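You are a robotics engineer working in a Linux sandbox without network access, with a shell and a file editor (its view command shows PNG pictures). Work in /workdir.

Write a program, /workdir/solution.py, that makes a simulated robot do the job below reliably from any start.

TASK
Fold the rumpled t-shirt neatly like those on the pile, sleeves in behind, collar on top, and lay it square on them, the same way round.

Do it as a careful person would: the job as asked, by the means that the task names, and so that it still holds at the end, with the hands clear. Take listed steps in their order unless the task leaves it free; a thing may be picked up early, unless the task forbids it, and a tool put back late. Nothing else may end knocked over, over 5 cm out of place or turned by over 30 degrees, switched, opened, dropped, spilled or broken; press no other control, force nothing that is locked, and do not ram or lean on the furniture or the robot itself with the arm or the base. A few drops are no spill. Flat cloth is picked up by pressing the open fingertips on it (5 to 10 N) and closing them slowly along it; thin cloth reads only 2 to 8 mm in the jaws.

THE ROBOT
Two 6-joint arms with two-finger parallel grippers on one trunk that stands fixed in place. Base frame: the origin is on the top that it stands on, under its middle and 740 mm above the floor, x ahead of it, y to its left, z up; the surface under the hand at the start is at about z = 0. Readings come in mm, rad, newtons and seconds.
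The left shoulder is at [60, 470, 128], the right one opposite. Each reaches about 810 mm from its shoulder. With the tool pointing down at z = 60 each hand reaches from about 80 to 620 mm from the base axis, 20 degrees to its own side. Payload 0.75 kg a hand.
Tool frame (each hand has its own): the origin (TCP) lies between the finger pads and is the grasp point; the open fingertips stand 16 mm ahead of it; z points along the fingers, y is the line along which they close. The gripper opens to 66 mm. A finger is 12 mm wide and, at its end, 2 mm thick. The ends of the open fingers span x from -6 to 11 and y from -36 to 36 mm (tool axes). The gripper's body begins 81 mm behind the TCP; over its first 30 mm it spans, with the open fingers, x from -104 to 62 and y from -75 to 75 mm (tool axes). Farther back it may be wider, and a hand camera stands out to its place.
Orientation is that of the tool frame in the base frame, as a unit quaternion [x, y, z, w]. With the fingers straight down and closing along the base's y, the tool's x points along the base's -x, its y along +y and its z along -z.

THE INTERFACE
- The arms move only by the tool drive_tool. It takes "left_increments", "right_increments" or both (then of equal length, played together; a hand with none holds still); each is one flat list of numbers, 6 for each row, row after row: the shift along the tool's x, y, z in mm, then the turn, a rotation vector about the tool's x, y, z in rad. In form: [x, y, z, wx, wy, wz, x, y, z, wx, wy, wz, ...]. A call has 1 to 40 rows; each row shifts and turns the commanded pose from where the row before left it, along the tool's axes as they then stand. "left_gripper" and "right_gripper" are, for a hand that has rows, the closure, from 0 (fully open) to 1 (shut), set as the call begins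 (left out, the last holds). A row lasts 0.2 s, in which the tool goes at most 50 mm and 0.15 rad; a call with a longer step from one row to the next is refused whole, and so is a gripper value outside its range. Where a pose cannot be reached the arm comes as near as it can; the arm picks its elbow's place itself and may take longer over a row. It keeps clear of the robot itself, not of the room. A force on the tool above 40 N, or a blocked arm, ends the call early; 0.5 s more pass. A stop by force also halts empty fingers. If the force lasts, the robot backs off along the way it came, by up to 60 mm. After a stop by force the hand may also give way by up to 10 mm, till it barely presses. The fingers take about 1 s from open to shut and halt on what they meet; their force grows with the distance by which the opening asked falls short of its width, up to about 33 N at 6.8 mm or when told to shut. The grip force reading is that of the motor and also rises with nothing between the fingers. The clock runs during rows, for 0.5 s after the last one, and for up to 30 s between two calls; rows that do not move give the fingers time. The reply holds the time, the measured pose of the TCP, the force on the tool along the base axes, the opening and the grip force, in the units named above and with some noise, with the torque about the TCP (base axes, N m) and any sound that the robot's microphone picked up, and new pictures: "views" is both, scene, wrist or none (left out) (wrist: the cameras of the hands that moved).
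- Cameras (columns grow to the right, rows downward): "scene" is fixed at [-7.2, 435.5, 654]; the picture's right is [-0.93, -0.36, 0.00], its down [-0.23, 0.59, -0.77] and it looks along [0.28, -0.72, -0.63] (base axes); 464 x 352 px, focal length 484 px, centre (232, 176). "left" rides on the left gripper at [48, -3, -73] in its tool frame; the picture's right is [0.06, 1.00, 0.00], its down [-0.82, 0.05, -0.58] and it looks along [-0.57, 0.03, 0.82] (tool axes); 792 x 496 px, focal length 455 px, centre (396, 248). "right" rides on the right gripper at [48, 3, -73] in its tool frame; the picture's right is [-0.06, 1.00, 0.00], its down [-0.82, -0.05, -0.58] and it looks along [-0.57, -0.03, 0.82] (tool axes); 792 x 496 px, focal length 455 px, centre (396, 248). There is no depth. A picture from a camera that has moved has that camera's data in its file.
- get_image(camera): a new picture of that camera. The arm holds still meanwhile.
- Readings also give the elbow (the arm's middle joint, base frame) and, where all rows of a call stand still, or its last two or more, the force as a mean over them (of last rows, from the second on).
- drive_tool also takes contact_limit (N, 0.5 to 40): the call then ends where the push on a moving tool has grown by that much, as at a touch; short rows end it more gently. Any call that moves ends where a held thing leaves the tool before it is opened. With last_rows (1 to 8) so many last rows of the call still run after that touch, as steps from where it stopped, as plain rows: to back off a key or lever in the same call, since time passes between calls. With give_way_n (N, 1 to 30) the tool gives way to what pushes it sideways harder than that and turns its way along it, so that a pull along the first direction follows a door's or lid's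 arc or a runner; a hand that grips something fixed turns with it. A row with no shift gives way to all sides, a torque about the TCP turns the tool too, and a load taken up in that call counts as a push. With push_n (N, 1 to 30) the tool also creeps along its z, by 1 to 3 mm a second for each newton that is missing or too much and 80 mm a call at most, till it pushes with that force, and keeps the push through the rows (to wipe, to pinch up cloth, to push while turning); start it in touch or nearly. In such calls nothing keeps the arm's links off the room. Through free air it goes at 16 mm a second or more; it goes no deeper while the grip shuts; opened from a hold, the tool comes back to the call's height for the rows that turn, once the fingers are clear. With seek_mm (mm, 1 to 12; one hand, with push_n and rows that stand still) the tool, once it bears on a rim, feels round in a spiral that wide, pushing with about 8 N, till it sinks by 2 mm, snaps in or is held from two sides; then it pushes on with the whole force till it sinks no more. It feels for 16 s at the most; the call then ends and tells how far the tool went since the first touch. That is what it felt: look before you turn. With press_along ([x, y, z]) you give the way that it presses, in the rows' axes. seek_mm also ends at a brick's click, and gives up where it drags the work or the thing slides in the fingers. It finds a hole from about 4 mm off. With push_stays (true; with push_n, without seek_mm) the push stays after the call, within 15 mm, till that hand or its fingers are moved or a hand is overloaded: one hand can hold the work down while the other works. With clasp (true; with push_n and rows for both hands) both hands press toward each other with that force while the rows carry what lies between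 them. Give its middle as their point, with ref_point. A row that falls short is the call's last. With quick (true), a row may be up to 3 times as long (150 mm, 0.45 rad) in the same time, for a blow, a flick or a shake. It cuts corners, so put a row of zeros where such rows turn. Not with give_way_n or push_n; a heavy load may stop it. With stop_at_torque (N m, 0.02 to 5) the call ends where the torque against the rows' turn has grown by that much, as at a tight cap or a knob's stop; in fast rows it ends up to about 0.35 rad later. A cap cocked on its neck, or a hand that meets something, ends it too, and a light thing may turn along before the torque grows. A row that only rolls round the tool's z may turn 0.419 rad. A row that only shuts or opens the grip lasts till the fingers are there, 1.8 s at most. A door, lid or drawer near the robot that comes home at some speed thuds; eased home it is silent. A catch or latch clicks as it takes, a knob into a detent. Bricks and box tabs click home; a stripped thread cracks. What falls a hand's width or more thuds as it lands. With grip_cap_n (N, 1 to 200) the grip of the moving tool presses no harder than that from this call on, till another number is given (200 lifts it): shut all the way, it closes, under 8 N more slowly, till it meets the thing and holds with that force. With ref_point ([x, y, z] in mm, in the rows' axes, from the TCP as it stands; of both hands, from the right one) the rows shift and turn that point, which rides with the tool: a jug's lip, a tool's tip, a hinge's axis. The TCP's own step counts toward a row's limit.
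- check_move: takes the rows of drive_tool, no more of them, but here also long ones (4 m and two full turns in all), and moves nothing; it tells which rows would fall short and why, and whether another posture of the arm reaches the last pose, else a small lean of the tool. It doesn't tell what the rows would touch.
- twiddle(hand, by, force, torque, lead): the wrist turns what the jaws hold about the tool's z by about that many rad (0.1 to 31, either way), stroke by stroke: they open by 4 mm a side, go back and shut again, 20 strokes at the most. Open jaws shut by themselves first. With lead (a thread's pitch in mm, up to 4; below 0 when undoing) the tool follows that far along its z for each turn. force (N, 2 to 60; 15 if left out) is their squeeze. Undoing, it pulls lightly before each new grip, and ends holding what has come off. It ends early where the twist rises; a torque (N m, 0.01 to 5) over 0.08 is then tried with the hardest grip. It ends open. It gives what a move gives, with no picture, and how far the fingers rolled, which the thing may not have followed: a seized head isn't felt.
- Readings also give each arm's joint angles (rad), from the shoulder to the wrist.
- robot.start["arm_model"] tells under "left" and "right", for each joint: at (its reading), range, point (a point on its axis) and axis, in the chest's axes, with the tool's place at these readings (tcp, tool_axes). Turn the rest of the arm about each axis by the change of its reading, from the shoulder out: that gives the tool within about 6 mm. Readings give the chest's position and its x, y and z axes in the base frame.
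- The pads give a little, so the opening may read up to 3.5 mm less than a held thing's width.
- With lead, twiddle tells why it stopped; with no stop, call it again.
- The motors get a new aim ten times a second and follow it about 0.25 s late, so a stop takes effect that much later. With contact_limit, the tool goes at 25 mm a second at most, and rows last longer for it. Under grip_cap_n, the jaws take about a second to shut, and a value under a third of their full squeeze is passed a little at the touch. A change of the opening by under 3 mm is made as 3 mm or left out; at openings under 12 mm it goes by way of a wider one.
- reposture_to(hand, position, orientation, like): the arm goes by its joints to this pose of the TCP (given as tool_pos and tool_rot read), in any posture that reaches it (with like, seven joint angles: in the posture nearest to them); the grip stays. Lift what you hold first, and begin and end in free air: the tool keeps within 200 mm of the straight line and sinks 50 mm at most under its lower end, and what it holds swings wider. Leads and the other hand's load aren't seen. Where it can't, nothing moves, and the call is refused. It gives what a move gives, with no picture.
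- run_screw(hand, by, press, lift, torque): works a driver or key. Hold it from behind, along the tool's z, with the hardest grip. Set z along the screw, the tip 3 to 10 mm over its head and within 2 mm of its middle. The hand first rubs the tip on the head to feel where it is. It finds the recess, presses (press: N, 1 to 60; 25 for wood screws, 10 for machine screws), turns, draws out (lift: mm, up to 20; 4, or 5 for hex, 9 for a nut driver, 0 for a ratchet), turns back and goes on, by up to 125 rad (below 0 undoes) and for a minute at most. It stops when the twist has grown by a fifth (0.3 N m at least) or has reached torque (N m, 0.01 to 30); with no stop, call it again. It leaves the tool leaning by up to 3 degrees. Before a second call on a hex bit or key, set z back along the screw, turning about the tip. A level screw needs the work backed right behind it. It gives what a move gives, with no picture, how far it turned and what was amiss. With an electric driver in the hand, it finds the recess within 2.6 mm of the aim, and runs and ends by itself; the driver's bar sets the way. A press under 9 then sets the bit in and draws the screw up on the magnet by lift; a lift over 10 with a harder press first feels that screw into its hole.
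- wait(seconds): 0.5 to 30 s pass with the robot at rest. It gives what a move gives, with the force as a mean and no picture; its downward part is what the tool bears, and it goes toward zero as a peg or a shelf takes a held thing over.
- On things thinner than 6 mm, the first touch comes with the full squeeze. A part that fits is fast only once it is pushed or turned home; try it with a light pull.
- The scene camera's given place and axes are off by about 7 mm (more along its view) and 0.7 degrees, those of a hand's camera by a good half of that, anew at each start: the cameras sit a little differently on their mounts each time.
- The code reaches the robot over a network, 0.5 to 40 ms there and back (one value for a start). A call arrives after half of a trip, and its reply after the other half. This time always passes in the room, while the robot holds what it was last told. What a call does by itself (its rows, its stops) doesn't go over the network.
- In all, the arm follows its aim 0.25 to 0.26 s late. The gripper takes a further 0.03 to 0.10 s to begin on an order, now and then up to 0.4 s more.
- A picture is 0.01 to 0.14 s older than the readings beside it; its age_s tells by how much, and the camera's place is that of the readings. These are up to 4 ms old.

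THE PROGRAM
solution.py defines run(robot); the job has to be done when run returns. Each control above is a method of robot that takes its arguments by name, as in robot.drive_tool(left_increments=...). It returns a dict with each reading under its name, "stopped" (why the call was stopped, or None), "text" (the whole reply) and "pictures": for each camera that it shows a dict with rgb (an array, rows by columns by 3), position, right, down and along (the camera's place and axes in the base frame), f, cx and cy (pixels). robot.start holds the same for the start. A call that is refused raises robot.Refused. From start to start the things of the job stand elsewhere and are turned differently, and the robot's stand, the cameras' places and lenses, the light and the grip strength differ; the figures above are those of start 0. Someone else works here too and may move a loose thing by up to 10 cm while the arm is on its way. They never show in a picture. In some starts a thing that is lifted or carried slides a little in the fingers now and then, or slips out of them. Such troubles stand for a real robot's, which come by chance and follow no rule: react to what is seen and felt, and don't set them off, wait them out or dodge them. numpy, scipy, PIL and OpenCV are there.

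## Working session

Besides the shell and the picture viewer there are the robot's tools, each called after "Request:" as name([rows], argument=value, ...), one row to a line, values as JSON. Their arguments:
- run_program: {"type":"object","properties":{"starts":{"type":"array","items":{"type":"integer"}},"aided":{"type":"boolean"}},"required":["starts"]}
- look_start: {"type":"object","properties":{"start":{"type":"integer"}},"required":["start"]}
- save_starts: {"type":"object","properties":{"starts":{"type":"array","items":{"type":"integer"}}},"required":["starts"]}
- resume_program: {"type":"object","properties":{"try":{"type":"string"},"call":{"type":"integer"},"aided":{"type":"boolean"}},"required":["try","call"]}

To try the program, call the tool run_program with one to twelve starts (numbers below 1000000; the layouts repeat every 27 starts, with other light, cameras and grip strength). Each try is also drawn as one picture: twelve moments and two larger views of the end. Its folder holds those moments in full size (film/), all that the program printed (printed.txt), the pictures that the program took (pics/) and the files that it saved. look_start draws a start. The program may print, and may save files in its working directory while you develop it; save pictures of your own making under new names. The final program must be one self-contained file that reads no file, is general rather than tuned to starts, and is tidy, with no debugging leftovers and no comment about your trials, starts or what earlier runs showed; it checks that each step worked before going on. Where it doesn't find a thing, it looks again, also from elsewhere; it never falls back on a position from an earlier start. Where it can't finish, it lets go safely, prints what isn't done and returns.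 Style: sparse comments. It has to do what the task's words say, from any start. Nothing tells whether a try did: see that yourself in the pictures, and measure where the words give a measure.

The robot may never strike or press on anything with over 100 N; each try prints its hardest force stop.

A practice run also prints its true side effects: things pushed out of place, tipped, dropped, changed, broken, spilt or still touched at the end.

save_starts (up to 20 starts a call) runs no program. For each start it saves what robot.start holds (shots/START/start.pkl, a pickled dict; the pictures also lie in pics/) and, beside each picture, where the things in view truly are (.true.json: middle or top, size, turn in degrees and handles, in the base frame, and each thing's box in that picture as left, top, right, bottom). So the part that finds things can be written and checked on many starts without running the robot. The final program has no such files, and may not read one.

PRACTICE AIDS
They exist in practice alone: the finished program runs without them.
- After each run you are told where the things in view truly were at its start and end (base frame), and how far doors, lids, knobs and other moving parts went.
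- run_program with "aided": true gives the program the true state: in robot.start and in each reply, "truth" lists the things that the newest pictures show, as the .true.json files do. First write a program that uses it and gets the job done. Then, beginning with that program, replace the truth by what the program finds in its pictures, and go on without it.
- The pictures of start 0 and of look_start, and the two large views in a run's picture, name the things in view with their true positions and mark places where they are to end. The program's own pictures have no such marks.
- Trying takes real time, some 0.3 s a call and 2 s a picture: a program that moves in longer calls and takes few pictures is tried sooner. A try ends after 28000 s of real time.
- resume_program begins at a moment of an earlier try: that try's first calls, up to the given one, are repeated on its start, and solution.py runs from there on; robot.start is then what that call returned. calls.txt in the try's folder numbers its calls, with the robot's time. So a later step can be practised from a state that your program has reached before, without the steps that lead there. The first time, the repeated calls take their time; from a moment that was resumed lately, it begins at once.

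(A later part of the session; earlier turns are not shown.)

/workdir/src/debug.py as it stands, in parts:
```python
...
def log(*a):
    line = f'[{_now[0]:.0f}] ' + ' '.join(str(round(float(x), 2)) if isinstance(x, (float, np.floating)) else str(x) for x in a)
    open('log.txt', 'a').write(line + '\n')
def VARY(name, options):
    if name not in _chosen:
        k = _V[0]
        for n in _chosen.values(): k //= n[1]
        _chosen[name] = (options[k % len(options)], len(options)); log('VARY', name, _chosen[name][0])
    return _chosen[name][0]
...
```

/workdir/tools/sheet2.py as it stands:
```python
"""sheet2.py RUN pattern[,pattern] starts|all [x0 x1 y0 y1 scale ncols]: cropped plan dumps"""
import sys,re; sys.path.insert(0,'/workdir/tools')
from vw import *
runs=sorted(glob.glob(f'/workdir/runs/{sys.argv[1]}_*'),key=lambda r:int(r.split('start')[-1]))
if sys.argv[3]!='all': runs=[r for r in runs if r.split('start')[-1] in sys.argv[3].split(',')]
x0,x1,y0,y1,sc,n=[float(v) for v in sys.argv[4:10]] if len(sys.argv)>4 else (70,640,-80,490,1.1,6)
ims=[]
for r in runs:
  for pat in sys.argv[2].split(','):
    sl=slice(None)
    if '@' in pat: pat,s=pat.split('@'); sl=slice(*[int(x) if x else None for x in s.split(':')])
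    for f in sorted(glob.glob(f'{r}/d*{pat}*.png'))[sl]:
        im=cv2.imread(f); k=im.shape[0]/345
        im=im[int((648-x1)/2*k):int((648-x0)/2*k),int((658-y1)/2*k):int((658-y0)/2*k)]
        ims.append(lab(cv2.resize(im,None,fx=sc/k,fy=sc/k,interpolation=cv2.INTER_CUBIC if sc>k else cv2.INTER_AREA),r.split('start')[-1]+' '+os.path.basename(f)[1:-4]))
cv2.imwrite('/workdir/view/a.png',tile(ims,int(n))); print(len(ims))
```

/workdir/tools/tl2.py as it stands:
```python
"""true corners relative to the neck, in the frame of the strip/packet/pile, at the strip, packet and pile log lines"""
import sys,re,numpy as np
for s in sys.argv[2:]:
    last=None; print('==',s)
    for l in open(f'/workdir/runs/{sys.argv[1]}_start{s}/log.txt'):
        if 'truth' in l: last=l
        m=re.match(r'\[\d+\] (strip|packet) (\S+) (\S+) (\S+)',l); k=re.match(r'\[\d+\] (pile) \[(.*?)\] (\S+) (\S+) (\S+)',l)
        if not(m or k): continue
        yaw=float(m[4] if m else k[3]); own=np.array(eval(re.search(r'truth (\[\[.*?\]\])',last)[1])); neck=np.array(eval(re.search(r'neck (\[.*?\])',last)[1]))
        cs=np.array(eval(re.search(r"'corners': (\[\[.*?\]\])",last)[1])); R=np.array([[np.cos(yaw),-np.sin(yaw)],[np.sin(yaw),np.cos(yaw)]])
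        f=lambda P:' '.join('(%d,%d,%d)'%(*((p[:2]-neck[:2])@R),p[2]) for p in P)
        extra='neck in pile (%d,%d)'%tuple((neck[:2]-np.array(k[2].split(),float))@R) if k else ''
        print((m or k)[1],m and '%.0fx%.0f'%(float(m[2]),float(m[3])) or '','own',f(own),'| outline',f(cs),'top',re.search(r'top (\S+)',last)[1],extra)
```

```bash
cd /workdir && sed -i "s/ns\['log'\]=lambda \*a: print(\(.*\)) if verbose or a\[0\] in('ENDED','TROUBLE') else last.append(a)/ns['log']=lambda *a: print(\1) if verbose or a[0] in('ENDED','TROUBLE') else last.append(a)/" tools/dry.py && time python3 tools/dry.py 2>&1 | tail -50
```

```text
1 [ 188. -196.] 0.26 bad 0 t 178 gap 16 cpu 7.7 [(-92, 51)] [235, 272, 272]
2 [ 249. -203.] 0.4 bad 0 t 179 gap 10 cpu 7.5 [(-91, 52)] [272, 272, 272]
3 [ 217. -230.] -0.37 bad 0 t 178 gap 10 cpu 7.3 [(-92, 51)] [255, 272, 272]
BAD 0 right [288. -38. 274.] [ 1.08  0.63  0.46 -0.    2.06  1.08] [0. 0. 0. 0. 0. 0.] 0 0.11
4 [ 215. -231.] 0.37 bad 1 t 173 gap 27 cpu 7.8 [(-92, 51)] [235, 272, 272]
BAD 166 right [496. -26.  33.] [0.78 1.09 0.42 0.05 1.48 1.07] [ 0.    0.05 -0.1  -0.    0.05  0.01] 0 0.12
BAD 166 right [496. -26.  33.] [0.78 1.09 0.42 0.05 1.48 1.07] [0. 0. 0. 0. 0. 0.] 0 0.12
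BAD 169 left [ 238. -204.  223.] [-1.24  0.84  0.5  -0.31  1.01  1.97] [-0.04  0.03 -0.02 -0.02 -0.08 -0.04] 0 0.09
BAD 169 left [ 190. -253.  220.] [-1.31  0.93  0.45 -0.47  0.79  1.96] [-0.03  0.06 -0.05 -0.08 -0.1  -0.  ] 0 0.11
BAD 173 left [ 195. -254.  201.] [-1.3   0.95  0.46 -0.43  0.79  1.95] [ 0.    0.02  0.01  0.04  0.   -0.01] 0 0.11
BAD 173 left [ 200. -254.  182.] [-1.3   0.97  0.46 -0.39  0.8   1.94] [ 0.    0.02 -0.    0.04  0.   -0.01] 0 0.11
BAD 173 left [ 211. -253.  167.] [-1.3   0.99  0.45 -0.36  0.79  1.94] [ 0.01  0.02 -0.    0.04 -0.01 -0.  ] 0 0.11
BAD 173 left [ 228. -253.  158.] [-1.28  1.    0.46 -0.33  0.77  1.95] [ 0.02  0.01  0.    0.03 -0.03  0.01] 0 0.11
BAD 173 left [ 246. -252.  149.] [-1.27  1.02  0.45 -0.3   0.74  1.96] [ 0.02  0.02 -0.    0.03 -0.02  0.01] 0 0.11
BAD 173 left [ 263. -252.  140.] [-1.25  1.04  0.46 -0.29  0.71  1.98] [ 0.02  0.02  0.    0.01 -0.03  0.02] 0 0.11
BAD 173 left [ 281. -251.  131.] [-1.22  1.05  0.47 -0.31  0.66  2.03] [ 0.02  0.02  0.01 -0.02 -0.04  0.04] 0 0.1
BAD 173 left [ 298. -250.  121.] [-1.2   1.08  0.46 -0.33  0.63  2.07] [ 0.02  0.03 -0.01 -0.02 -0.03  0.04] 0 0.11
BAD 173 left [ 315. -249.  110.] [-1.18  1.11  0.46 -0.35  0.59  2.11] [ 0.02  0.03 -0.   -0.02 -0.04  0.04] 0 0.11
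BAD 173 left [ 329. -249.   96.] [-1.16  1.14  0.45 -0.37  0.54  2.16] [ 0.02  0.03 -0.   -0.03 -0.04  0.05] 0 0.11
BAD 173 left [ 328. -249.   77.] [-1.17  1.16  0.45 -0.35  0.54  2.14] [-0.01  0.03 -0.    0.02 -0.01 -0.02] 0 0.11
BAD 176 left [ 328. -249.   77.] [-1.17  1.16  0.45 -0.35  0.54  2.14] [0. 0. 0. 0. 0. 0.] 0 0.11
5 [ 281. -337.] 0.03 bad 16 t 183 gap 10 cpu 7.3 [(-91, 52)] [272, 272, 272]
6 [ 234. -166.] 0.51 bad 0 t 182 gap 10 cpu 7.3 [(-92, 51)] [255, 272, 272]
BAD 161 left [102. -65. 222.] [-1.3   0.18  1.62 -0.87  0.75  2.38] [ 0.    0.05 -0.05 -0.1   0.09 -0.  ] 6 0.09
BAD 161 left [ 89. -73. 221.] [-1.29  0.24  1.56 -0.95  0.85  2.36] [ 0.01  0.06 -0.06 -0.08  0.1  -0.02] 6 0.12
BAD 161 left [ 75. -81. 221.] [-1.29  0.3   1.5  -1.03  0.94  2.33] [ 0.    0.06 -0.06 -0.08  0.09 -0.03] 6 0.12
BAD 161 left [ 62. -89. 220.] [-1.29  0.36  1.44 -1.11  1.02  2.29] [-0.    0.06 -0.06 -0.08  0.08 -0.04] 6 0.09
BAD 161 right [  43. -275.  225.] [ 1.34 -0.98  2.42  0.34  1.15  1.16] [ 0.07 -0.03  0.01 -0.02  0.01  0.07] 21 0.15
7 [ 122. -178.] 0.12 bad 5 t 176 gap 16 cpu 8.1 [(-92, 51)] [235, 272, 272]
8 [ 308. -294.] -0.51 bad 0 t 178 gap 10 cpu 7.1 [(-91, 44)] [272, 272, 272]
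9 [ 144. -256.] -0.05 bad 0 t 179 gap 10 cpu 7.4 [(-80, 51)] [255, 272, 272]
10 [ 270. -272.] 0.33 bad 0 t 173 gap 27 cpu 7.2 [(-92, 51)] [235, 272, 272]
BAD 167 right [496. -26.  33.] [0.78 1.09 0.42 0.05 1.48 1.07] [ 0.    0.05 -0.1  -0.    0.05  0.01] 0 0.12
BAD 167 right [496. -26.  33.] [0.78 1.09 0.42 0.05 1.48 1.07] [0. 0. 0. 0. 0. 0.] 0 0.12
11 [ 295. -307.] 0.16 bad 2 t 183 gap 10 cpu 7.3 [(-91, 52)] [272, 272, 272]
12 [ 210. -279.] -0.19 bad 0 t 177 gap 10 cpu 7.5 [(-92, 51)] [255, 272, 272]
13 [ 227. -234.] -0.42 bad 0 t 175 gap 16 cpu 7.6 [(-92, 51)] [235, 272, 272]
14 [ 186. -212.] -0.44 bad 0 t 180 gap 10 cpu 7.5 [(-91, 52)] [272, 272, 272]
15 [ 213. -181.] 0.37 bad 0 t 179 gap 10 cpu 8.1 [(-92, 51)] [255, 272, 272]
16 [ 177. -183.] 0.26 bad 0 t 176 gap 27 cpu 7.4 [(-92, 51)] [235, 272, 272]
BAD 164 right [496. -26.  33.] [0.78 1.09 0.42 0.05 1.48 1.07] [ 0.    0.05 -0.1  -0.    0.05  0.01] 0 0.12
BAD 164 right [496. -26.  33.] [0.78 1.09 0.42 0.05 1.48 1.07] [0. 0. 0. 0. 0. 0.] 0 0.12
17 [ 201. -214.] 0.26 bad 2 t 181 gap 10 cpu 7.2 [(-91, 52)] [272, 272, 272]
BAD 0 right [290.  -9. 228.] [1.11 0.7  0.5  0.   1.96 1.11] [0. 0. 0. 0. 0. 0.] 0 0.09
18 [ 246. -284.] -0.31 bad 1 t 178 gap 10 cpu 7.5 [(-92, 51)] [255, 272, 272]
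19 [ 256. -220.] 0.02 bad 0 t 175 gap 16 cpu 7.6 [(-92, 51)] [235, 272, 272]
20 [ 254. -276.] 0.38 bad 0 t 180 gap 10 cpu 6.9 [(-91, 52)] [272, 272, 272]
BAD 169 left [ 134. -215.  221.] [-1.3   0.89  0.45 -0.67  1.12  1.64] [-0.    0.12 -0.17 -0.12  0.05 -0.04] 0 0.11
21 [ 236. -271.] 0.28 bad 1 t 182 gap 10 cpu 7.4 [(-92, 51)] [255, 272, 272]
22 [ 234. -202.] -0.12 bad 0 t 172 gap 27 cpu 7.7 [(-92, 51)] [235, 272, 272]
real	2m53.155s
user	2m45.758s
sys	0m0.687s
```

Request:
run_program(starts=[24,25,26,81,82,83,84,86,88,89,91,96], aided=true)

```text
start 24: the program ran to its end; ended at 243 s after 96 calls; force stops 0; side effects: none; picture: runs/028_start24/film.png
truly, at the start (base frame, mm): orange t-shirt middle [246.0, 64.0, 26.0], its own corners (two of the hem, then the upper outer ends) [[262.0, 52.0, 1.0], [245.0, 117.0, 1.0], [234.0, 158.0, 5.0], [289.0, -26.0, 1.0]], the middle of its top edge [279.0, 174.0, 1.0], 24% lying open
truly, at the end (base frame, mm): orange t-shirt middle [100.0, -238.0, 56.0], its own corners (two of the hem, then the upper outer ends) [[174.0, -132.0, 43.0], [183.0, -260.0, 50.0], [82.0, -283.0, 50.0], [82.0, -191.0, 46.0]], the middle of its top edge [223.0, -235.0, 44.0], 31% lying open

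start 25: the program ran to its end; ended at 421 s after 167 calls; force stops 0; side effects: class tee is still touched; picture: runs/028_start25/film.png
truly, at the start (base frame, mm): orange t-shirt middle [170.0, 86.0, 26.0], its own corners (two of the hem, then the upper outer ends) [[187.0, 78.0, 1.0], [155.0, 137.0, 1.0], [135.0, 174.0, 5.0], [233.0, 9.0, 1.0]], the middle of its top edge [174.0, 201.0, 1.0], 24% lying open; folded orange t-shirt middle [175.0, -212.0, 31.0], turned -70.0 degrees; folded orange t-shirt middle [188.0, -214.0, 10.0], turned -72.0 degrees
truly, at the end (base frame, mm): orange t-shirt middle [392.0, 229.0, 6.0], its own corners (two of the hem, then the upper outer ends) [[276.0, 3.0, 12.0], [542.0, 33.0, 2.0], [439.0, 347.0, 2.0], [168.0, 310.0, 8.0]], the middle of its top edge [391.0, 425.0, 2.0], 82% lying open; folded orange t-shirt middle [188.0, -214.0, 10.0], turned -72.0 degrees; folded orange t-shirt middle [175.0, -212.0, 31.0], turned -69.0 degrees
ended TimeUp

start 26: the program ran to its end; ended at 420 s after 180 calls; force stops 3, the hardest at 50 N; side effects: none; picture: runs/028_start26/film.png
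truly, at the start (base frame, mm): orange t-shirt middle [264.0, -38.0, 26.0], its own corners (two of the hem, then the upper outer ends) [[278.0, -50.0, 1.0], [267.0, 16.0, 1.0], [260.0, 57.0, 5.0], [298.0, -130.0, 1.0]], the middle of its top edge [306.0, 70.0, 1.0], 24% lying open; folded orange t-shirt middle [228.0, -272.0, 31.0], turned -108.0 degrees; folded orange t-shirt middle [234.0, -281.0, 10.0], turned -110.0 degrees
truly, at the end (base frame, mm): orange t-shirt middle [394.0, 401.0, 19.0], its own corners (two of the hem, then the upper outer ends) [[382.0, 372.0, 2.0], [433.0, 502.0, 15.0], [374.0, 418.0, 1.0], [308.0, 303.0, 1.0]], the middle of its top edge [395.0, 510.0, 2.0], 28% lying open; folded orange t-shirt middle [228.0, -272.0, 31.0], turned -108.0 degrees
ended TimeUp

start 81: the program ran to its end; ended at 426 s after 173 calls; force stops 0; side effects: class tee is still touched; picture: runs/028_start81/film.png
truly, at the start (base frame, mm): orange t-shirt middle [238.0, -40.0, 26.0], its own corners (two of the hem, then the upper outer ends) [[253.0, -52.0, 1.0], [236.0, 13.0, 1.0], [225.0, 54.0, 5.0], [280.0, -130.0, 1.0]], the middle of its top edge [269.0, 70.0, 1.0], 24% lying open; folded orange t-shirt middle [175.0, -274.0, 31.0], turned -97.0 degrees
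truly, at the end (base frame, mm): orange t-shirt middle [320.0, 169.0, 8.0], its own corners (two of the hem, then the upper outer ends) [[210.0, 3.0, 7.0], [366.0, 65.0, 2.0], [553.0, 159.0, 2.0], [107.0, 311.0, 19.0]], the middle of its top edge [360.0, 331.0, 2.0], 74% lying open; folded orange t-shirt middle [175.0, -274.0, 31.0], turned -97.0 degrees; folded orange t-shirt middle [184.0, -289.0, 10.0], turned -100.0 degrees
ended TimeUp

start 82: the program ran to its end; ended at 421 s after 164 calls; force stops 1, the hardest at 49 N; side effects: none; picture: runs/028_start82/film.png
truly, at the start (base frame, mm): orange t-shirt middle [255.0, 135.0, 26.0], its own corners (two of the hem, then the upper outer ends) [[274.0, 131.0, 1.0], [232.0, 183.0, 1.0], [205.0, 216.0, 5.0], [331.0, 72.0, 1.0]], the middle of its top edge [239.0, 249.0, 1.0], 24% lying open; folded orange t-shirt middle [188.0, -196.0, 31.0], turned -75.0 degrees; folded orange t-shirt middle [202.0, -195.0, 10.0], turned -78.0 degrees
truly, at the end (base frame, mm): orange t-shirt middle [183.0, -202.0, 58.0], its own corners (two of the hem, then the upper outer ends) [[234.0, -195.0, 51.0], [252.0, -202.0, 50.0], [185.0, -236.0, 67.0], [134.0, -154.0, 55.0]], the middle of its top edge [301.0, -152.0, 44.0], 32% lying open; folded orange t-shirt middle [189.0, -190.0, 31.0], turned -73.0 degrees; folded orange t-shirt middle [202.0, -192.0, 10.0], turned -77.0 degrees
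ended TimeUp

start 83: the program ran to its end; ended at 269 s after 108 calls; force stops 0; side effects: none; picture: runs/028_start83/film.png
truly, at the start (base frame, mm): orange t-shirt middle [234.0, 22.0, 26.0], its own corners (two of the hem, then the upper outer ends) [[249.0, 9.0, 1.0], [236.0, 75.0, 1.0], [228.0, 116.0, 5.0], [271.0, -69.0, 1.0]], the middle of its top edge [273.0, 130.0, 1.0], 24% lying open; folded orange t-shirt middle [249.0, -203.0, 31.0], turned -67.0 degrees; folded orange t-shirt middle [262.0, -207.0, 10.0], turned -69.0 degrees
truly, at the end (base frame, mm): orange t-shirt middle [239.0, -209.0, 61.0], its own corners (two of the hem, then the upper outer ends) [[293.0, -127.0, 63.0], [307.0, -184.0, 52.0], [295.0, -240.0, 59.0], [197.0, -171.0, 52.0]], the middle of its top edge [327.0, -152.0, 43.0], 26% lying open

start 84: the program ran to its end; ended at 422 s after 172 calls; force stops 0; side effects: none; picture: runs/028_start84/film.png
truly, at the start (base frame, mm): orange t-shirt middle [169.0, 112.0, 26.0], its own corners (two of the hem, then the upper outer ends) [[187.0, 109.0, 1.0], [141.0, 158.0, 1.0], [112.0, 188.0, 5.0], [250.0, 55.0, 1.0]], the middle of its top edge [143.0, 224.0, 1.0], 24% lying open; folded orange t-shirt middle [217.0, -230.0, 31.0], turned -111.0 degrees; folded orange t-shirt middle [223.0, -238.0, 10.0], turned -114.0 degrees
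truly, at the end (base frame, mm): orange t-shirt middle [413.0, 222.0, 5.0], its own corners (two of the hem, then the upper outer ends) [[291.0, -4.0, 8.0], [557.0, 7.0, 5.0], [481.0, 322.0, 1.0], [188.0, 313.0, 4.0]], the middle of its top edge [419.0, 423.0, 2.0], 86% lying open
ended TimeUp

start 86: the program ran to its end; ended at 291 s after 110 calls; force stops 0; side effects: none; picture: runs/028_start86/film.png
truly, at the start (base frame, mm): orange t-shirt middle [170.0, -52.0, 26.0], its own corners (two of the hem, then the upper outer ends) [[186.0, -62.0, 1.0], [164.0, 1.0, 1.0], [149.0, 41.0, 5.0], [221.0, -137.0, 1.0]], the middle of its top edge [192.0, 61.0, 1.0], 24% lying open; folded orange t-shirt middle [281.0, -337.0, 31.0], turned -88.0 degrees; folded orange t-shirt middle [292.0, -344.0, 10.0], turned -91.0 degrees
truly, at the end (base frame, mm): orange t-shirt middle [274.0, -336.0, 57.0], its own corners (two of the hem, then the upper outer ends) [[350.0, -274.0, 55.0], [342.0, -344.0, 54.0], [351.0, -370.0, 57.0], [240.0, -330.0, 46.0]], the middle of its top edge [384.0, -301.0, 43.0], 29% lying open; folded orange t-shirt middle [281.0, -335.0, 31.0], turned -87.0 degrees; folded orange t-shirt middle [292.0, -343.0, 10.0], turned -90.0 degrees

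start 88: the program ran to its end; ended at 421 s after 161 calls; force stops 1, the hardest at 48 N; side effects: none; picture: runs/028_start88/film.png
truly, at the start (base frame, mm): orange t-shirt middle [254.0, 144.0, 26.0], its own corners (two of the hem, then the upper outer ends) [[272.0, 139.0, 1.0], [235.0, 194.0, 1.0], [212.0, 229.0, 5.0], [324.0, 74.0, 1.0]], the middle of its top edge [248.0, 259.0, 1.0], 24% lying open; folded orange t-shirt middle [122.0, -178.0, 31.0], turned -83.0 degrees; folded orange t-shirt middle [135.0, -180.0, 10.0], turned -85.0 degrees
truly, at the end (base frame, mm): orange t-shirt middle [408.0, 405.0, 25.0], its own corners (two of the hem, then the upper outer ends) [[450.0, 402.0, 1.0], [396.0, 485.0, 4.0], [389.0, 408.0, 50.0], [320.0, 269.0, 10.0]], the middle of its top edge [381.0, 498.0, 30.0], 22% lying open
ended TimeUp

start 89: the program ran to its end; ended at 274 s after 107 calls; force stops 0; side effects: none; picture: runs/028_start89/film.png
truly, at the start (base frame, mm): orange t-shirt middle [265.0, 38.0, 26.0], its own corners (two of the hem, then the upper outer ends) [[284.0, 34.0, 1.0], [242.0, 86.0, 1.0], [216.0, 119.0, 5.0], [340.0, -26.0, 1.0]], the middle of its top edge [250.0, 152.0, 1.0], 24% lying open; folded orange t-shirt middle [308.0, -294.0, 31.0], turned -119.0 degrees; folded orange t-shirt middle [312.0, -301.0, 10.0], turned -121.0 degrees
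truly, at the end (base frame, mm): orange t-shirt middle [289.0, -295.0, 57.0], its own corners (two of the hem, then the upper outer ends) [[404.0, -221.0, 54.0], [337.0, -359.0, 52.0], [260.0, -329.0, 54.0], [285.0, -233.0, 55.0]], the middle of its top edge [401.0, -333.0, 43.0], 30% lying open; folded orange t-shirt middle [310.0, -289.0, 31.0], turned -118.0 degrees; folded orange t-shirt middle [313.0, -297.0, 10.0], turned -120.0 degrees

start 91: the program ran to its end; ended at 265 s after 105 calls; force stops 0; side effects: none; picture: runs/028_start91/film.png
truly, at the start (base frame, mm): orange t-shirt middle [263.0, 116.0, 26.0], its own corners (two of the hem, then the upper outer ends) [[280.0, 109.0, 1.0], [248.0, 167.0, 1.0], [227.0, 204.0, 5.0], [327.0, 40.0, 1.0]], the middle of its top edge [266.0, 231.0, 1.0], 24% lying open; folded orange t-shirt middle [270.0, -272.0, 31.0], turned -71.0 degrees; folded orange t-shirt middle [283.0, -273.0, 10.0], turned -74.0 degrees
truly, at the end (base frame, mm): orange t-shirt middle [259.0, -281.0, 57.0], its own corners (two of the hem, then the upper outer ends) [[309.0, -182.0, 49.0], [326.0, -268.0, 50.0], [275.0, -333.0, 50.0], [211.0, -249.0, 46.0]], the middle of its top edge [369.0, -225.0, 43.0], 28% lying open; folded orange t-shirt middle [270.0, -267.0, 31.0], turned -70.0 degrees; folded orange t-shirt middle [283.0, -269.0, 10.0], turned -73.0 degrees

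start 96: the program ran to its end; ended at 421 s after 170 calls; force stops 1, the hardest at 40 N; side effects: none; picture: runs/028_start96/film.png
truly, at the start (base frame, mm): orange t-shirt middle [272.0, 152.0, 26.0], its own corners (two of the hem, then the upper outer ends) [[288.0, 142.0, 1.0], [265.0, 205.0, 1.0], [250.0, 244.0, 5.0], [324.0, 68.0, 1.0]], the middle of its top edge [293.0, 265.0, 1.0], 24% lying open; folded orange t-shirt middle [213.0, -181.0, 31.0], turned -69.0 degrees; folded orange t-shirt middle [226.0, -183.0, 10.0], turned -71.0 degrees
truly, at the end (base frame, mm): orange t-shirt middle [379.0, 197.0, 10.0], its own corners (two of the hem, then the upper outer ends) [[333.0, 246.0, 3.0], [479.0, 433.0, 5.0], [290.0, 286.0, 1.0], [485.0, -40.0, 3.0]], the middle of its top edge [276.0, 66.0, 2.0], 61% lying open
ended TimeUp
```

```bash
cd /workdir; cat > tools/lg.sh <<'E'
#!/bin/bash
# lg.sh RUN starts... : the log without plain moves; X = more things to leave out (regex)
r=$1; shift
for s in "$@"; do echo "== $s"; grep -v -e '\]   #' -e 'truth' -e '^ ' -e '^$' -e '\] layout' -e 'Traceback' /workdir/runs/${r}_start$s/log.txt | grep -E -v "\] (${X:-touch|shut|unseen|lay flat|line|span|flap|pile again|VARY})" | awk '!/\] check/ || /FAILS/' | sed -e 's/; the commanded pose is now the measured one//' -e 's/(the readings are from after the stop)//' -e 's/np.float64//g' -e 's/array//g' -e 's/  */ /g' | cut -c1-${W:-190}; done
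E
W=150 X='touch|shut|unseen|lay flat|line|span|flap|pile again|VARY|survey|along|lay from|as held|at |print|pile|strip|packet' tools/lg.sh 028 24 25 26 81 82 83 84 86 88 89 91 96; python3 tools/sheet2.py 028 done all 20 420 -460 -60 2.0 5
```

```text
== 24
[16] shirt 0.27 72.76 410.29 280.57 0.18 20.64 False False True
[63] shirt 0.69 39.48 424.93 309.1 -2.31 0.94 False False True
[92] shirt 0.93 2.18 399.18 296.29 1.63 35.61 True True True
[118] shirt 1.06 1.84 431.41 317.95 1.6 15.58 True True False
[121] no plan the left hand cannot get to [566. 391. 296.] and the right hand cannot get to [565. 15. 296.]
[121] no plan the left hand cannot get to [566. 391. 296.] and the right hand cannot get to [565. 15. 296.]
[121] no plan the left hand cannot get to [566. 391. 296.] and the right hand cannot get to [565. 15. 296.]
[121] no plan the left hand cannot get to [566. 391. 296.] and the right hand cannot get to [565. 15. 296.]
[121] no plan the left hand cannot get to [566. 391. 296.] and the right hand cannot get to [565. 15. 296.]
[136] !!#51 n26 L[261, 397, 42] w3.5 Fz-1.3 R[268, -2, 18] w2.7 Fz1.6 {'left hand ou': "row 25 (row 25: the arm would meet the robot's body; short by 
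[213] check the collar is not in the middle -18.11 18 FAILS
[241] check the shirt hangs over the pile's edge [13.06 9.29 1.76 34.22] 24 FAILS
[241] DONE
== 25
[16] shirt 0.27 39.7 294.79 317.24 0.55 290.55 False True False
[62] shirt 0.62 45.53 424.4 306.71 -2.34 3.01 False False True
[88] shirt 0.91 2.27 376.54 301.26 1.72 30.47 True True True
[114] shirt 1.02 1.38 426.32 302.22 1.63 15.16 True True False
[133] !!#51 n31 L[256, 404, 38] w2.9 Fz2.1 R[250, 10, 16] w2.7 Fz7.5 {'left hand ou': "row 31 (row 31: the arm would meet the robot's body; short by 1
[235] check the shirt hangs over the pile's edge [11.06 37.47 3.93 57.32] 24 FAILS
[235] TROUBLE Trouble("the shirt hangs over the pile's edge") 
[261] shirt 0.28 79.31 398.83 307.89 2.46 28.17 False False True
[307] shirt 0.58 2.49 324.3 225.19 -2.28 42.96 True False True
[307] no plan the left hand cannot get to [225. 234. 0.] and the right hand cannot get to [466. 426. 0.]
[348] shirt 0.68 16.72 398.29 208.37 -2.33 61.48 False False True
[379] shirt 0.83 3.49 358.96 264.67 1.5 55.01 True True True
[401] shirt 0.9 2.85 393.78 277.8 1.47 49.11 True True False
<run_path>.TimeUp
== 26
[16] shirt 0.33 44.39 432.07 298.17 -3.1 26.33 False True False
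[29] missed ['left']
[38] missed ['left']
[53] shirt 0.28 85.5 423.49 304.97 0.03 4.4 False False True
[102] shirt 0.42 52.0 403.52 274.94 3.06 44.35 False True False
[146] shirt 0.8 2.11 430.42 269.7 1.41 55.25 False True False
[168] shirt 0.86 5.29 416.63 269.48 1.72 41.78 True True False
[192] shirt 1.07 1.16 430.07 313.73 1.65 12.94 True False True
[219] shirt 1.06 2.4 432.79 320.15 1.62 15.42 True True False
[306] !!#130 n2 L[200, 217, 22] w38.9 Fz2.1 R[159, 92, 20] w3.3 Fz3.5 stopped in row 1 (left hand): the force on the tool passed its limit at 50 N 
[322] TROUBLE Trouble("the shirt's front is not on top") 
[324] shirt 0.28 46.79 417.86 253.1 -3.03 28.67 False False True
[351] shirt 0.84 25.44 428.51 441.63 -0.84 149.17 True False True
[355] !!#153 n9 L[102, 683, 122] w35.9 Fz1.9 {'left hand ou': "row 8 (row 8: the arm would meet the robot's body; short by 7.0 mm and 0.017 rad)"}
[360] !!#156 n8 L[95, 669, 111] w35.9 Fz1.2 {'left hand ou': "row 8 (row 8: the arm would meet the robot's body; short by 55.0 mm and 0.122 rad)"}
[366] shirt 0.84 44.97 428.73 312.69 -0.99 21.78 True False True
[372] !!#161 n23 L[614, 617, 160] w35.9 Fz-5.0 stopped in row 21 (left hand): the force on the tool passed its limit at 40 N 
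[380] shirt 0.84 46.84 441.3 301.35 -1.0 35.53 True False True
[380] no plan the left hand cannot get to [255. 10. 545.]
[385] !!#166 n13 L[111, 684, 122] w35.9 Fz1.8 {'left hand ou': "row 12 (row 12: the arm would meet the robot's body; short by 33.0 mm and 0.157 rad)"}
[392] !!#169 n12 L[105, 672, 115] w35.9 Fz3.9 {'left hand ou': "row 11 (row 11: the arm would meet the robot's body; short by 26.0 mm and 0.14 rad)"}
[398] shirt 0.83 29.26 417.72 362.86 -0.9 94.01 True False True
[405] !!#174 n23 L[615, 621, 164] w35.9 Fz-2.6 stopped in row 21 (left hand): the force on the tool passed its limit at 40 N 
[412] shirt 0.84 34.19 441.29 323.73 -0.94 75.04 True False True
[412] no plan the left hand cannot get to [116. 491. 299.]
[412] no plan the left hand cannot get to [116. 491. 299.]
[412] no plan the left hand cannot get to [116. 491. 299.]
<run_path>.Trouble: there is no way to take the shirt
During handling of the above exception, another exception occurred:
<run_path>.TimeUp
== 81
[16] shirt 0.27 68.18 417.6 252.18 0.06 54.84 False False True
[60] shirt 0.68 39.59 424.05 305.26 -2.32 6.21 False False True
[84] shirt 0.87 2.7 373.72 299.8 1.65 43.03 True True True
[110] shirt 1.02 2.09 425.83 306.89 1.62 22.24 True False True
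[138] shirt 1.07 1.36 434.91 307.54 1.58 16.38 True True False
[270] check the shirt lies askew on the pile 0.3 0.16 FAILS
[270] TROUBLE Trouble('the shirt lies askew on the pile') 
[292] shirt 0.3 80.19 417.79 296.68 -0.94 18.31 False False True
[331] shirt 0.59 48.3 422.3 305.07 -2.4 4.19 False False True
[331] no plan the left hand cannot get to [289. 314. 0.] and the right hand cannot get to [459. 429. 0.]
[369] shirt 0.62 13.25 384.73 124.12 -2.31 72.06 False False True
[369] no plan the left hand cannot get to [448. -20. 120.] and the right hand cannot get to [254. 101. 120.]
[382] missed ['left']
[405] shirt 0.86 5.48 351.59 287.01 1.43 119.31 True True True
<run_path>.TimeUp
== 82
[16] shirt 0.28 72.68 384.8 216.6 0.53 65.57 False True False
[64] shirt 0.72 3.56 396.83 109.24 -2.24 114.07 False False True
[91] shirt 1.01 2.79 417.41 295.67 1.66 17.88 True True True
[113] !!#42 n30 L[252, 386, 41] w4.0 Fz2.4 R[256, 12, 25] w2.9 Fz0.4 {'left hand ou': "row 29 (row 29: the arm would meet the robot's body; short by 5
[170] !!#69 n4 L[212, 235, 19] w33.2 Fz1.4 R[157, 68, 24] w3.5 Fz2.8 stopped in row 2 (left hand): the force on the tool passed its limit at 49 N 
[185] TROUBLE Trouble("the shirt's front is not on top") 
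[187] shirt 0.37 40.75 449.2 212.76 -2.79 48.03 False False True
[238] shirt 0.52 17.27 381.48 110.81 1.91 154.29 False False True
[263] shirt 0.8 17.6 413.29 299.37 1.68 9.25 True True True
[298] shirt 1.02 2.76 424.22 262.28 1.55 15.69 True True True
[421] check the shirt hangs over the pile's edge [20.26 36.26 -0.15 17.3 ] 24 FAILS
[421] DONE
<run_path>.TimeUp
== 83
[16] shirt 0.27 62.66 416.31 262.9 0.01 14.16 False False True
[67] shirt 0.64 6.69 377.21 135.18 -2.27 63.42 False False True
[91] shirt 0.9 1.9 387.83 282.09 1.71 28.21 True True True
[118] shirt 1.02 1.83 431.39 294.48 1.61 8.62 True True False
[185] missed ['left']
[192] missed ['left']
[266] DONE
== 84
[16] shirt 0.27 45.93 421.4 242.58 0.33 46.89 False False True
[64] shirt 0.57 39.57 417.46 291.04 -2.17 12.12 False False True
[94] shirt 0.83 5.64 368.48 268.05 1.53 50.89 False True True
[114] shirt 0.93 1.71 423.93 242.92 1.53 36.73 True True False
[141] shirt 1.01 2.74 422.31 284.76 1.64 13.48 True False True
[162] shirt 1.03 1.78 438.06 290.43 1.6 13.61 True True False
[193] check the hem does not lie flat 63.24 22 FAILS
[193] TROUBLE Trouble('the hem does not lie flat') 
[195] shirt 0.86 2.98 398.14 309.16 1.82 56.87 False True False
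[198] !!#79 n2 L[191, 377, 32] w36.0 Fz5.4 R[231, 34, 27] w36.0 Fz2.7 {'left hand ou': "row 2 (row 2: the arm would meet the robot's body; short by 5.
[221] shirt 0.8 2.47 402.32 206.91 1.64 112.53 True False True
[243] shirt 0.88 2.67 347.46 276.34 1.48 135.33 True True True
[257] missed ['left']
[258] !!#105 n1 L[79, 287, 45] w0.0 Fz-0.7 stopped in row 1 (left hand): the held thing left the tool 
[264] missed ['left']
[271] lost 0.0 3.0
[280] shirt 0.88 2.8 353.56 273.2 1.51 117.89 True True True
[309] shirt 0.88 5.92 348.45 254.16 -2.63 86.13 True True False
[336] shirt 0.85 2.24 370.47 216.02 1.33 81.73 True True True
[366] shirt 0.88 2.41 367.9 235.41 1.35 73.82 True True True
[395] shirt 0.89 3.17 412.22 260.15 1.56 52.3 True True False
[395] no plan the left hand cannot get to [160. 382. 0.] and the right hand cannot get to [158. 20. 0.]
[422] shirt 1.03 2.54 424.5 323.16 1.58 15.11 True False True
<run_path>.TimeUp
== 86
[16] shirt 0.27 57.99 426.7 262.81 0.62 18.46 False True False
[74] shirt 0.7 3.79 354.07 179.68 -2.3 83.76 False False True
[98] shirt 0.89 3.42 382.97 275.23 1.71 61.01 True True True
[125] shirt 0.99 1.58 431.82 267.27 1.55 13.74 True True False
[194] missed ['left']
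[289] check the shirt lies askew on the pile 0.18 0.16 FAILS
[289] DONE
== 88
[16] shirt 0.27 71.91 406.94 292.61 0.43 33.05 False False True
[71] shirt 0.7 7.28 385.14 158.22 -2.21 82.81 False False True
[97] shirt 0.97 2.2 401.14 276.1 1.65 38.56 True True True
[130] shirt 1.03 1.34 429.65 301.55 1.59 8.35 True True False
[158] check the hem does not lie flat 57.68 22 FAILS
[158] TROUBLE Trouble('the hem does not lie flat') 
[160] shirt 0.89 3.02 407.38 310.41 1.78 35.6 False True False
[183] shirt 0.94 3.25 415.26 300.71 1.45 20.31 True True False
[210] check the second sleeve does not lie flat -34.29 28 FAILS
[210] check the hem does not lie flat 52.64 22 FAILS
[210] TROUBLE Trouble('the hem does not lie flat') 
[212] shirt 0.8 4.98 394.13 291.03 1.72 61.51 False True False
[240] shirt 0.93 2.57 399.11 300.53 1.54 31.81 True True False
[265] shirt 0.89 4.61 417.04 247.34 1.61 37.62 True False True
[292] shirt 0.96 2.65 429.57 283.03 1.55 18.12 True True False
[336] !!#123 n20 L[256, 270, 170] w66.1 Fz-5.1 R[292, -57, 152] w66.1 Fz0.8 {'right hand o': "row 2 (row 2: the arm would meet the robot's body; short
[376] !!#140 n4 L[200, 232, 21] w36.4 Fz2.9 R[157, 77, 19] w2.2 Fz1.5 stopped in row 2 (left hand): the force on the tool passed its limit at 48 N 
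[392] TROUBLE Trouble("the shirt's front is not on top") 
[394] shirt 0.31 51.99 414.01 270.72 2.63 86.03 False True False
[419] shirt 0.25 71.22 400.15 275.03 2.87 36.9 False True False
<run_path>.Trouble: there is no way to take the shirt
During handling of the above exception, another exception occurred:
<run_path>.TimeUp
== 89
[16] shirt 0.28 89.5 418.78 295.86 0.55 16.32 False True False
[60] shirt 0.68 41.3 424.79 309.46 -2.29 0.65 False False True
[87] shirt 0.88 2.83 372.53 302.01 1.66 36.52 True True True
[119] shirt 1.02 2.23 415.19 316.84 1.51 10.79 True False True
[151] shirt 1.05 1.81 430.72 314.65 1.59 14.91 True True False
[272] check the shirt lies askew on the pile 0.2 0.16 FAILS
[272] check the shirt hangs over the pile's edge [14.4 21.27 10.78 29.2 ] 24 FAILS
[272] DONE
== 91
[16] shirt 0.28 74.45 413.91 215.39 0.44 41.8 False False True
[60] shirt 0.68 2.87 367.39 181.06 -2.31 80.11 False False True
[86] shirt 0.94 3.11 396.1 290.04 1.68 33.17 True True True
[114] shirt 1.01 2.63 420.83 293.8 1.64 15.18 True True False
[185] missed ['left']
[263] check the shirt lies askew on the pile 0.2 0.16 FAILS
[263] DONE
== 96
[16] shirt 0.27 77.76 436.92 230.91 0.38 54.16 False False True
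[63] shirt 0.68 40.76 424.55 307.53 -2.3 1.42 False False True
[86] shirt 0.86 3.41 385.37 270.01 1.67 47.71 True True True
[109] shirt 0.99 2.05 429.75 298.56 1.62 14.46 True True False
[129] !!#51 n29 L[493, 383, 230] w2.9 Fz-5.6 R[484, 6, 216] w2.9 Fz4.1 stopped in row 22 (left hand): the force on the tool passed its limit at 40 N 
[129] lost 2.9 2.9
[133] TROUBLE Trouble('the shirt slipped while its first side was folded') 
[139] shirt 0.75 2.03 412.69 211.83 1.64 93.66 True True False
[160] shirt 1.02 1.96 431.82 277.96 1.63 22.18 False True True
[186] shirt 0.96 1.5 429.54 274.53 1.6 13.78 True False True
[213] shirt 1.04 1.67 433.03 293.44 1.58 14.65 True True False
[336] check the shirt lies askew on the pile -0.29 0.16 FAILS
[336] TROUBLE Trouble('the shirt lies askew on the pile') 
[351] missed ['right']
[369] shirt 0.29 81.0 421.84 295.21 -0.91 13.26 False False True
[419] shirt 0.72 2.25 366.86 209.8 -2.2 41.73 True False True
<run_path>.Trouble: there is no way to take the shirt
During handling of the above exception, another exception occurred:
<run_path>.TimeUp
9
```

View /workdir/view/a.png

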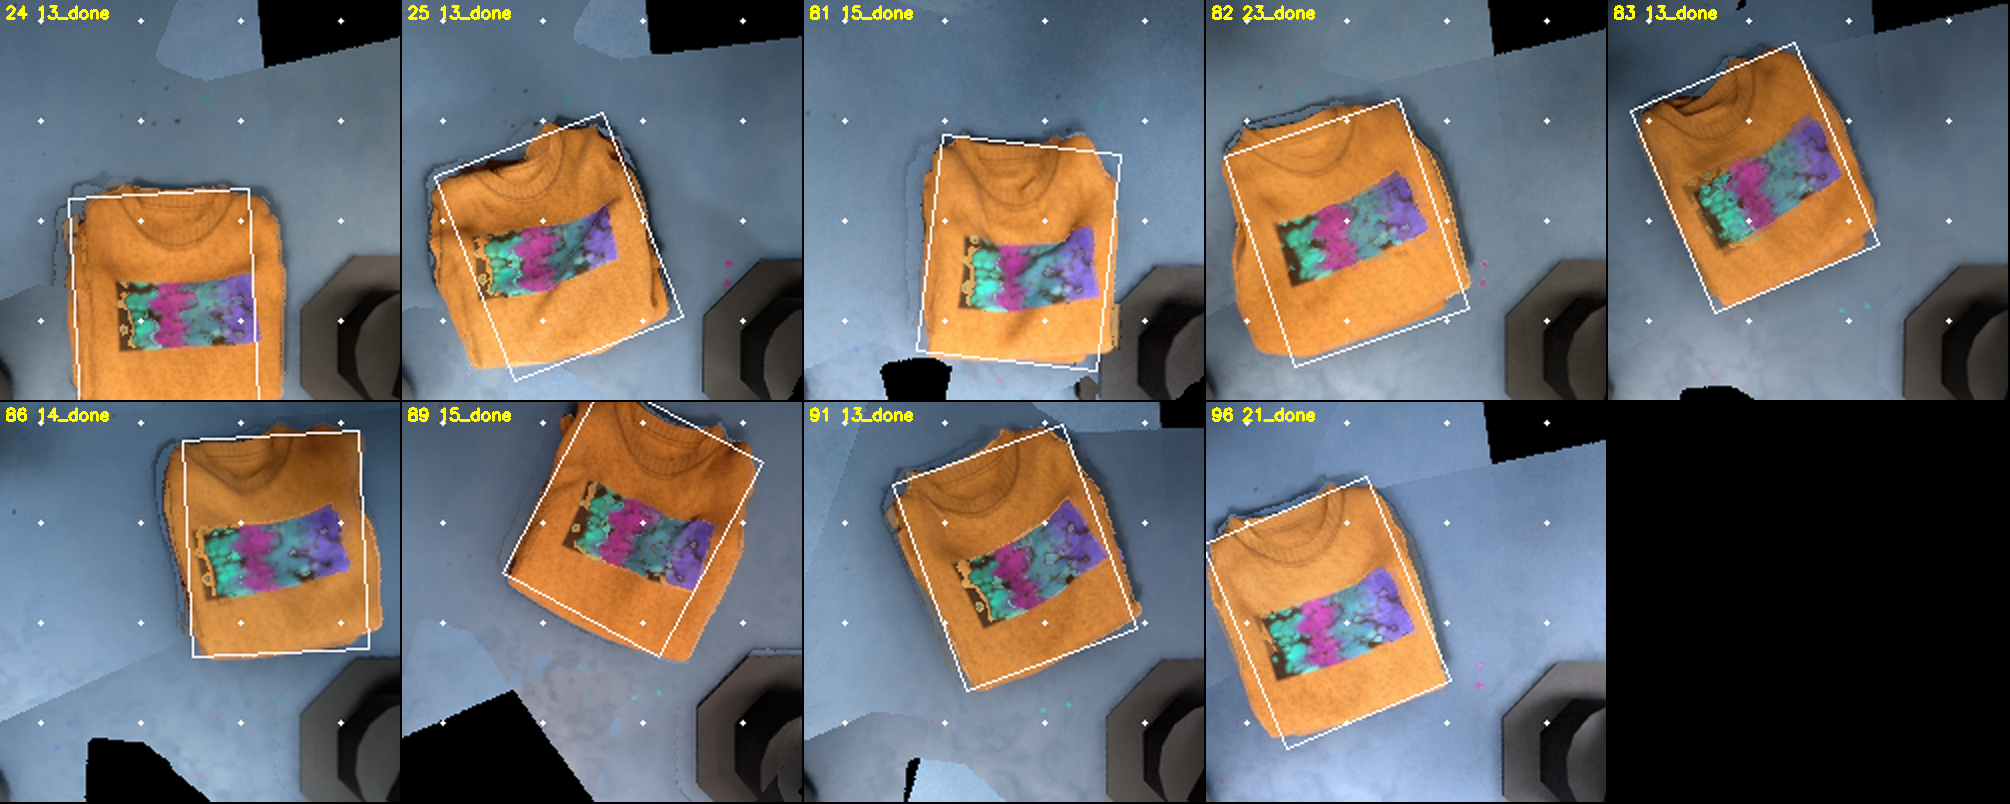

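```bash
cd /workdir && python3 tools/sheet2.py 028 half,turned,packet all 70 640 -120 490 0.95 7; python3 tools/crease.py 028; python3 tools/tl2.py 028 24 25 81 82 83 86 89 91 96 | grep -e == -e pile -e packet
```

```text
36
 24 first: neck   72 chest   80 hem   69 | strip widths 164 172 172  second: neck   87 (first 75) chest   92 hem  103
 25 first: neck   82 chest   86 hem   87 | strip widths 168 174 174  second: neck   80 (first 86) chest   88 hem   87
 26 first: neck   87 chest   84 hem   93 | strip widths 166 170 176  second: neck   78 (first 86) chest   86 hem   83
 81 first: neck   80 chest   84 hem   81 | strip widths 166 170 174  second: neck   83 (first 81) chest   86 hem   93
 82 first: neck   78 chest   82 hem   75 | strip widths 182 184 190  second: neck   99 (first 81) chest  102 hem  115
 82 first: neck   92 chest   86 hem   79 | strip widths 178 184 184  second: neck   84 (first 92) chest   98 hem  105
 83 first: neck   72 chest   84 hem   77 | strip widths 168 170 168  second: neck   95 (first 71) chest   86 hem   91
 84 first: neck   93 chest  100 hem   25
 86 first: neck   86 chest   80 hem   79 | strip widths 162 168 174  second: neck   73 (first 87) chest   88 hem   95
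 88 first: neck   90 chest   90 hem   59 | strip widths 174 182 170  second: neck   81 (first 91) chest   92 hem  111
 88 first: neck  100 chest   94 hem   43 | strip widths 174 184 170  second: neck  265 (first -93) chest   90 hem  127
 88 first: neck   97 chest   70 hem   85
 89 first: neck   85 chest   74 hem   71 | strip widths 166 176 182  second: neck   78 (first 86) chest  102 hem  111
 91 first: neck   90 chest   76 hem   73 | strip widths 164 168 184  second: neck   72 (first 90) chest   92 hem  111
 96 first: neck   85 chest   82 hem   81 | strip widths 166 172 170  second: neck   74 (first 90) chest   90 hem   89
== 24
packet 226x205 own (-38,109,11) (-43,-25,13) (-140,-37,9) (-120,50,8) | outline (-217,100,26) (-221,-85,19) (-6,-85,9) (-4,82,23) top 51.0 
pile  own (-43,105,43) (-41,-22,50) (-143,-40,50) (-138,50,46) | outline (-5,87,45) (-219,101,60) (-210,-94,53) (-9,-83,44) top 89.0 neck in pile (105,-16)
== 25
packet 221x199 own (-30,26,16) (-45,-26,15) (-134,-26,13) (-140,58,11) | outline (-211,75,21) (-212,-98,19) (-9,-96,9) (-16,80,31) top 53.0 
pile  own (-51,50,43) (-96,24,43) (-137,-39,43) (-112,82,60) | outline (7,89,49) (-171,114,67) (-190,-66,52) (13,-84,54) top 96.0 neck in pile (89,11)
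== 81
packet 222x184 own (-24,56,19) (-26,-29,11) (-116,-43,18) (-135,29,7) | outline (-213,81,14) (-209,-96,13) (0,-65,25) (-11,72,36) top 57.0 
pile  own (-30,49,49) (-22,-27,51) (-134,-47,50) (-145,24,49) | outline (-15,79,64) (-219,61,53) (-194,-117,53) (11,-63,66) top 90.0 neck in pile (111,17)
== 82
packet 233x219 own (79,130,10) (67,6,24) (-37,15,33) (-107,48,19) | outline (-147,84,6) (-147,-20,25) (69,-70,27) (83,142,2) top 48.0 
packet 232x210 own (-51,53,18) (-54,-48,16) (-134,-47,9) (-129,61,12) | outline (-212,97,17) (-214,-99,21) (-4,-93,23) (-12,93,9) top 51.0 
pile  own (-77,-19,51) (-62,-32,50) (-136,-43,67) (-159,50,55) | outline (-11,85,44) (-206,111,54) (-209,-106,59) (-7,-93,46) top 93.0 neck in pile (122,10)
== 83
packet 220x189 own (-29,36,22) (-26,-21,16) (-71,-70,8) (-131,38,9) | outline (-211,68,15) (-194,-102,17) (1,-99,14) (-6,66,29) top 58.0 
pile  own (-21,36,63) (-30,-21,52) (-63,-69,59) (-127,31,52) | outline (3,64,55) (-205,58,52) (-177,-113,52) (19,-85,51) top 89.0 neck in pile (98,18)
== 86
packet 220x203 own (-37,33,16) (-47,-42,14) (-42,-70,11) (-148,-9,5) | outline (-221,54,25) (-208,-117,6) (-6,-123,7) (-3,66,19) top 41.0 
pile  own (-32,28,55) (-44,-40,54) (-36,-67,57) (-145,-21,46) | outline (-6,66,42) (-218,43,59) (-197,-130,53) (-1,-126,51) top 85.0 neck in pile (107,28)
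== 89
packet 227x197 own (-31,100,8) (-41,-49,10) (-127,-50,9) (-145,52,15) | outline (-212,97,17) (-212,-92,13) (7,-75,26) (-10,84,17) top 49.0 
pile  own (-50,100,54) (-44,-53,52) (-126,-62,54) (-149,33,55) | outline (-216,71,59) (-202,-123,54) (13,-76,59) (-15,85,52) top 90.0 neck in pile (105,7)
== 91
packet 219x183 own (-27,54,17) (-53,-22,19) (-124,-59,9) (-136,41,5) | outline (-205,90,15) (-214,-83,10) (-8,-81,14) (-6,76,26) top 51.0 
pile  own (-41,60,49) (-55,-25,50) (-125,-69,50) (-156,31,46) | outline (-15,81,56) (-221,73,58) (-205,-107,58) (-6,-83,54) top 86.0 neck in pile (112,6)
== 96
packet 220x190 own (-41,47,19) (-39,-25,12) (-148,-29,9) (-135,60,9) | outline (-205,88,9) (-214,-88,19) (-6,-82,14) (-4,81,30) top 51.0 
pile  own (-37,51,54) (-43,-22,54) (-159,-33,51) (-143,78,50) | outline (-3,86,56) (-202,100,50) (-221,-76,65) (-8,-84,56) top 90.0 neck in pile (111,-5)
```

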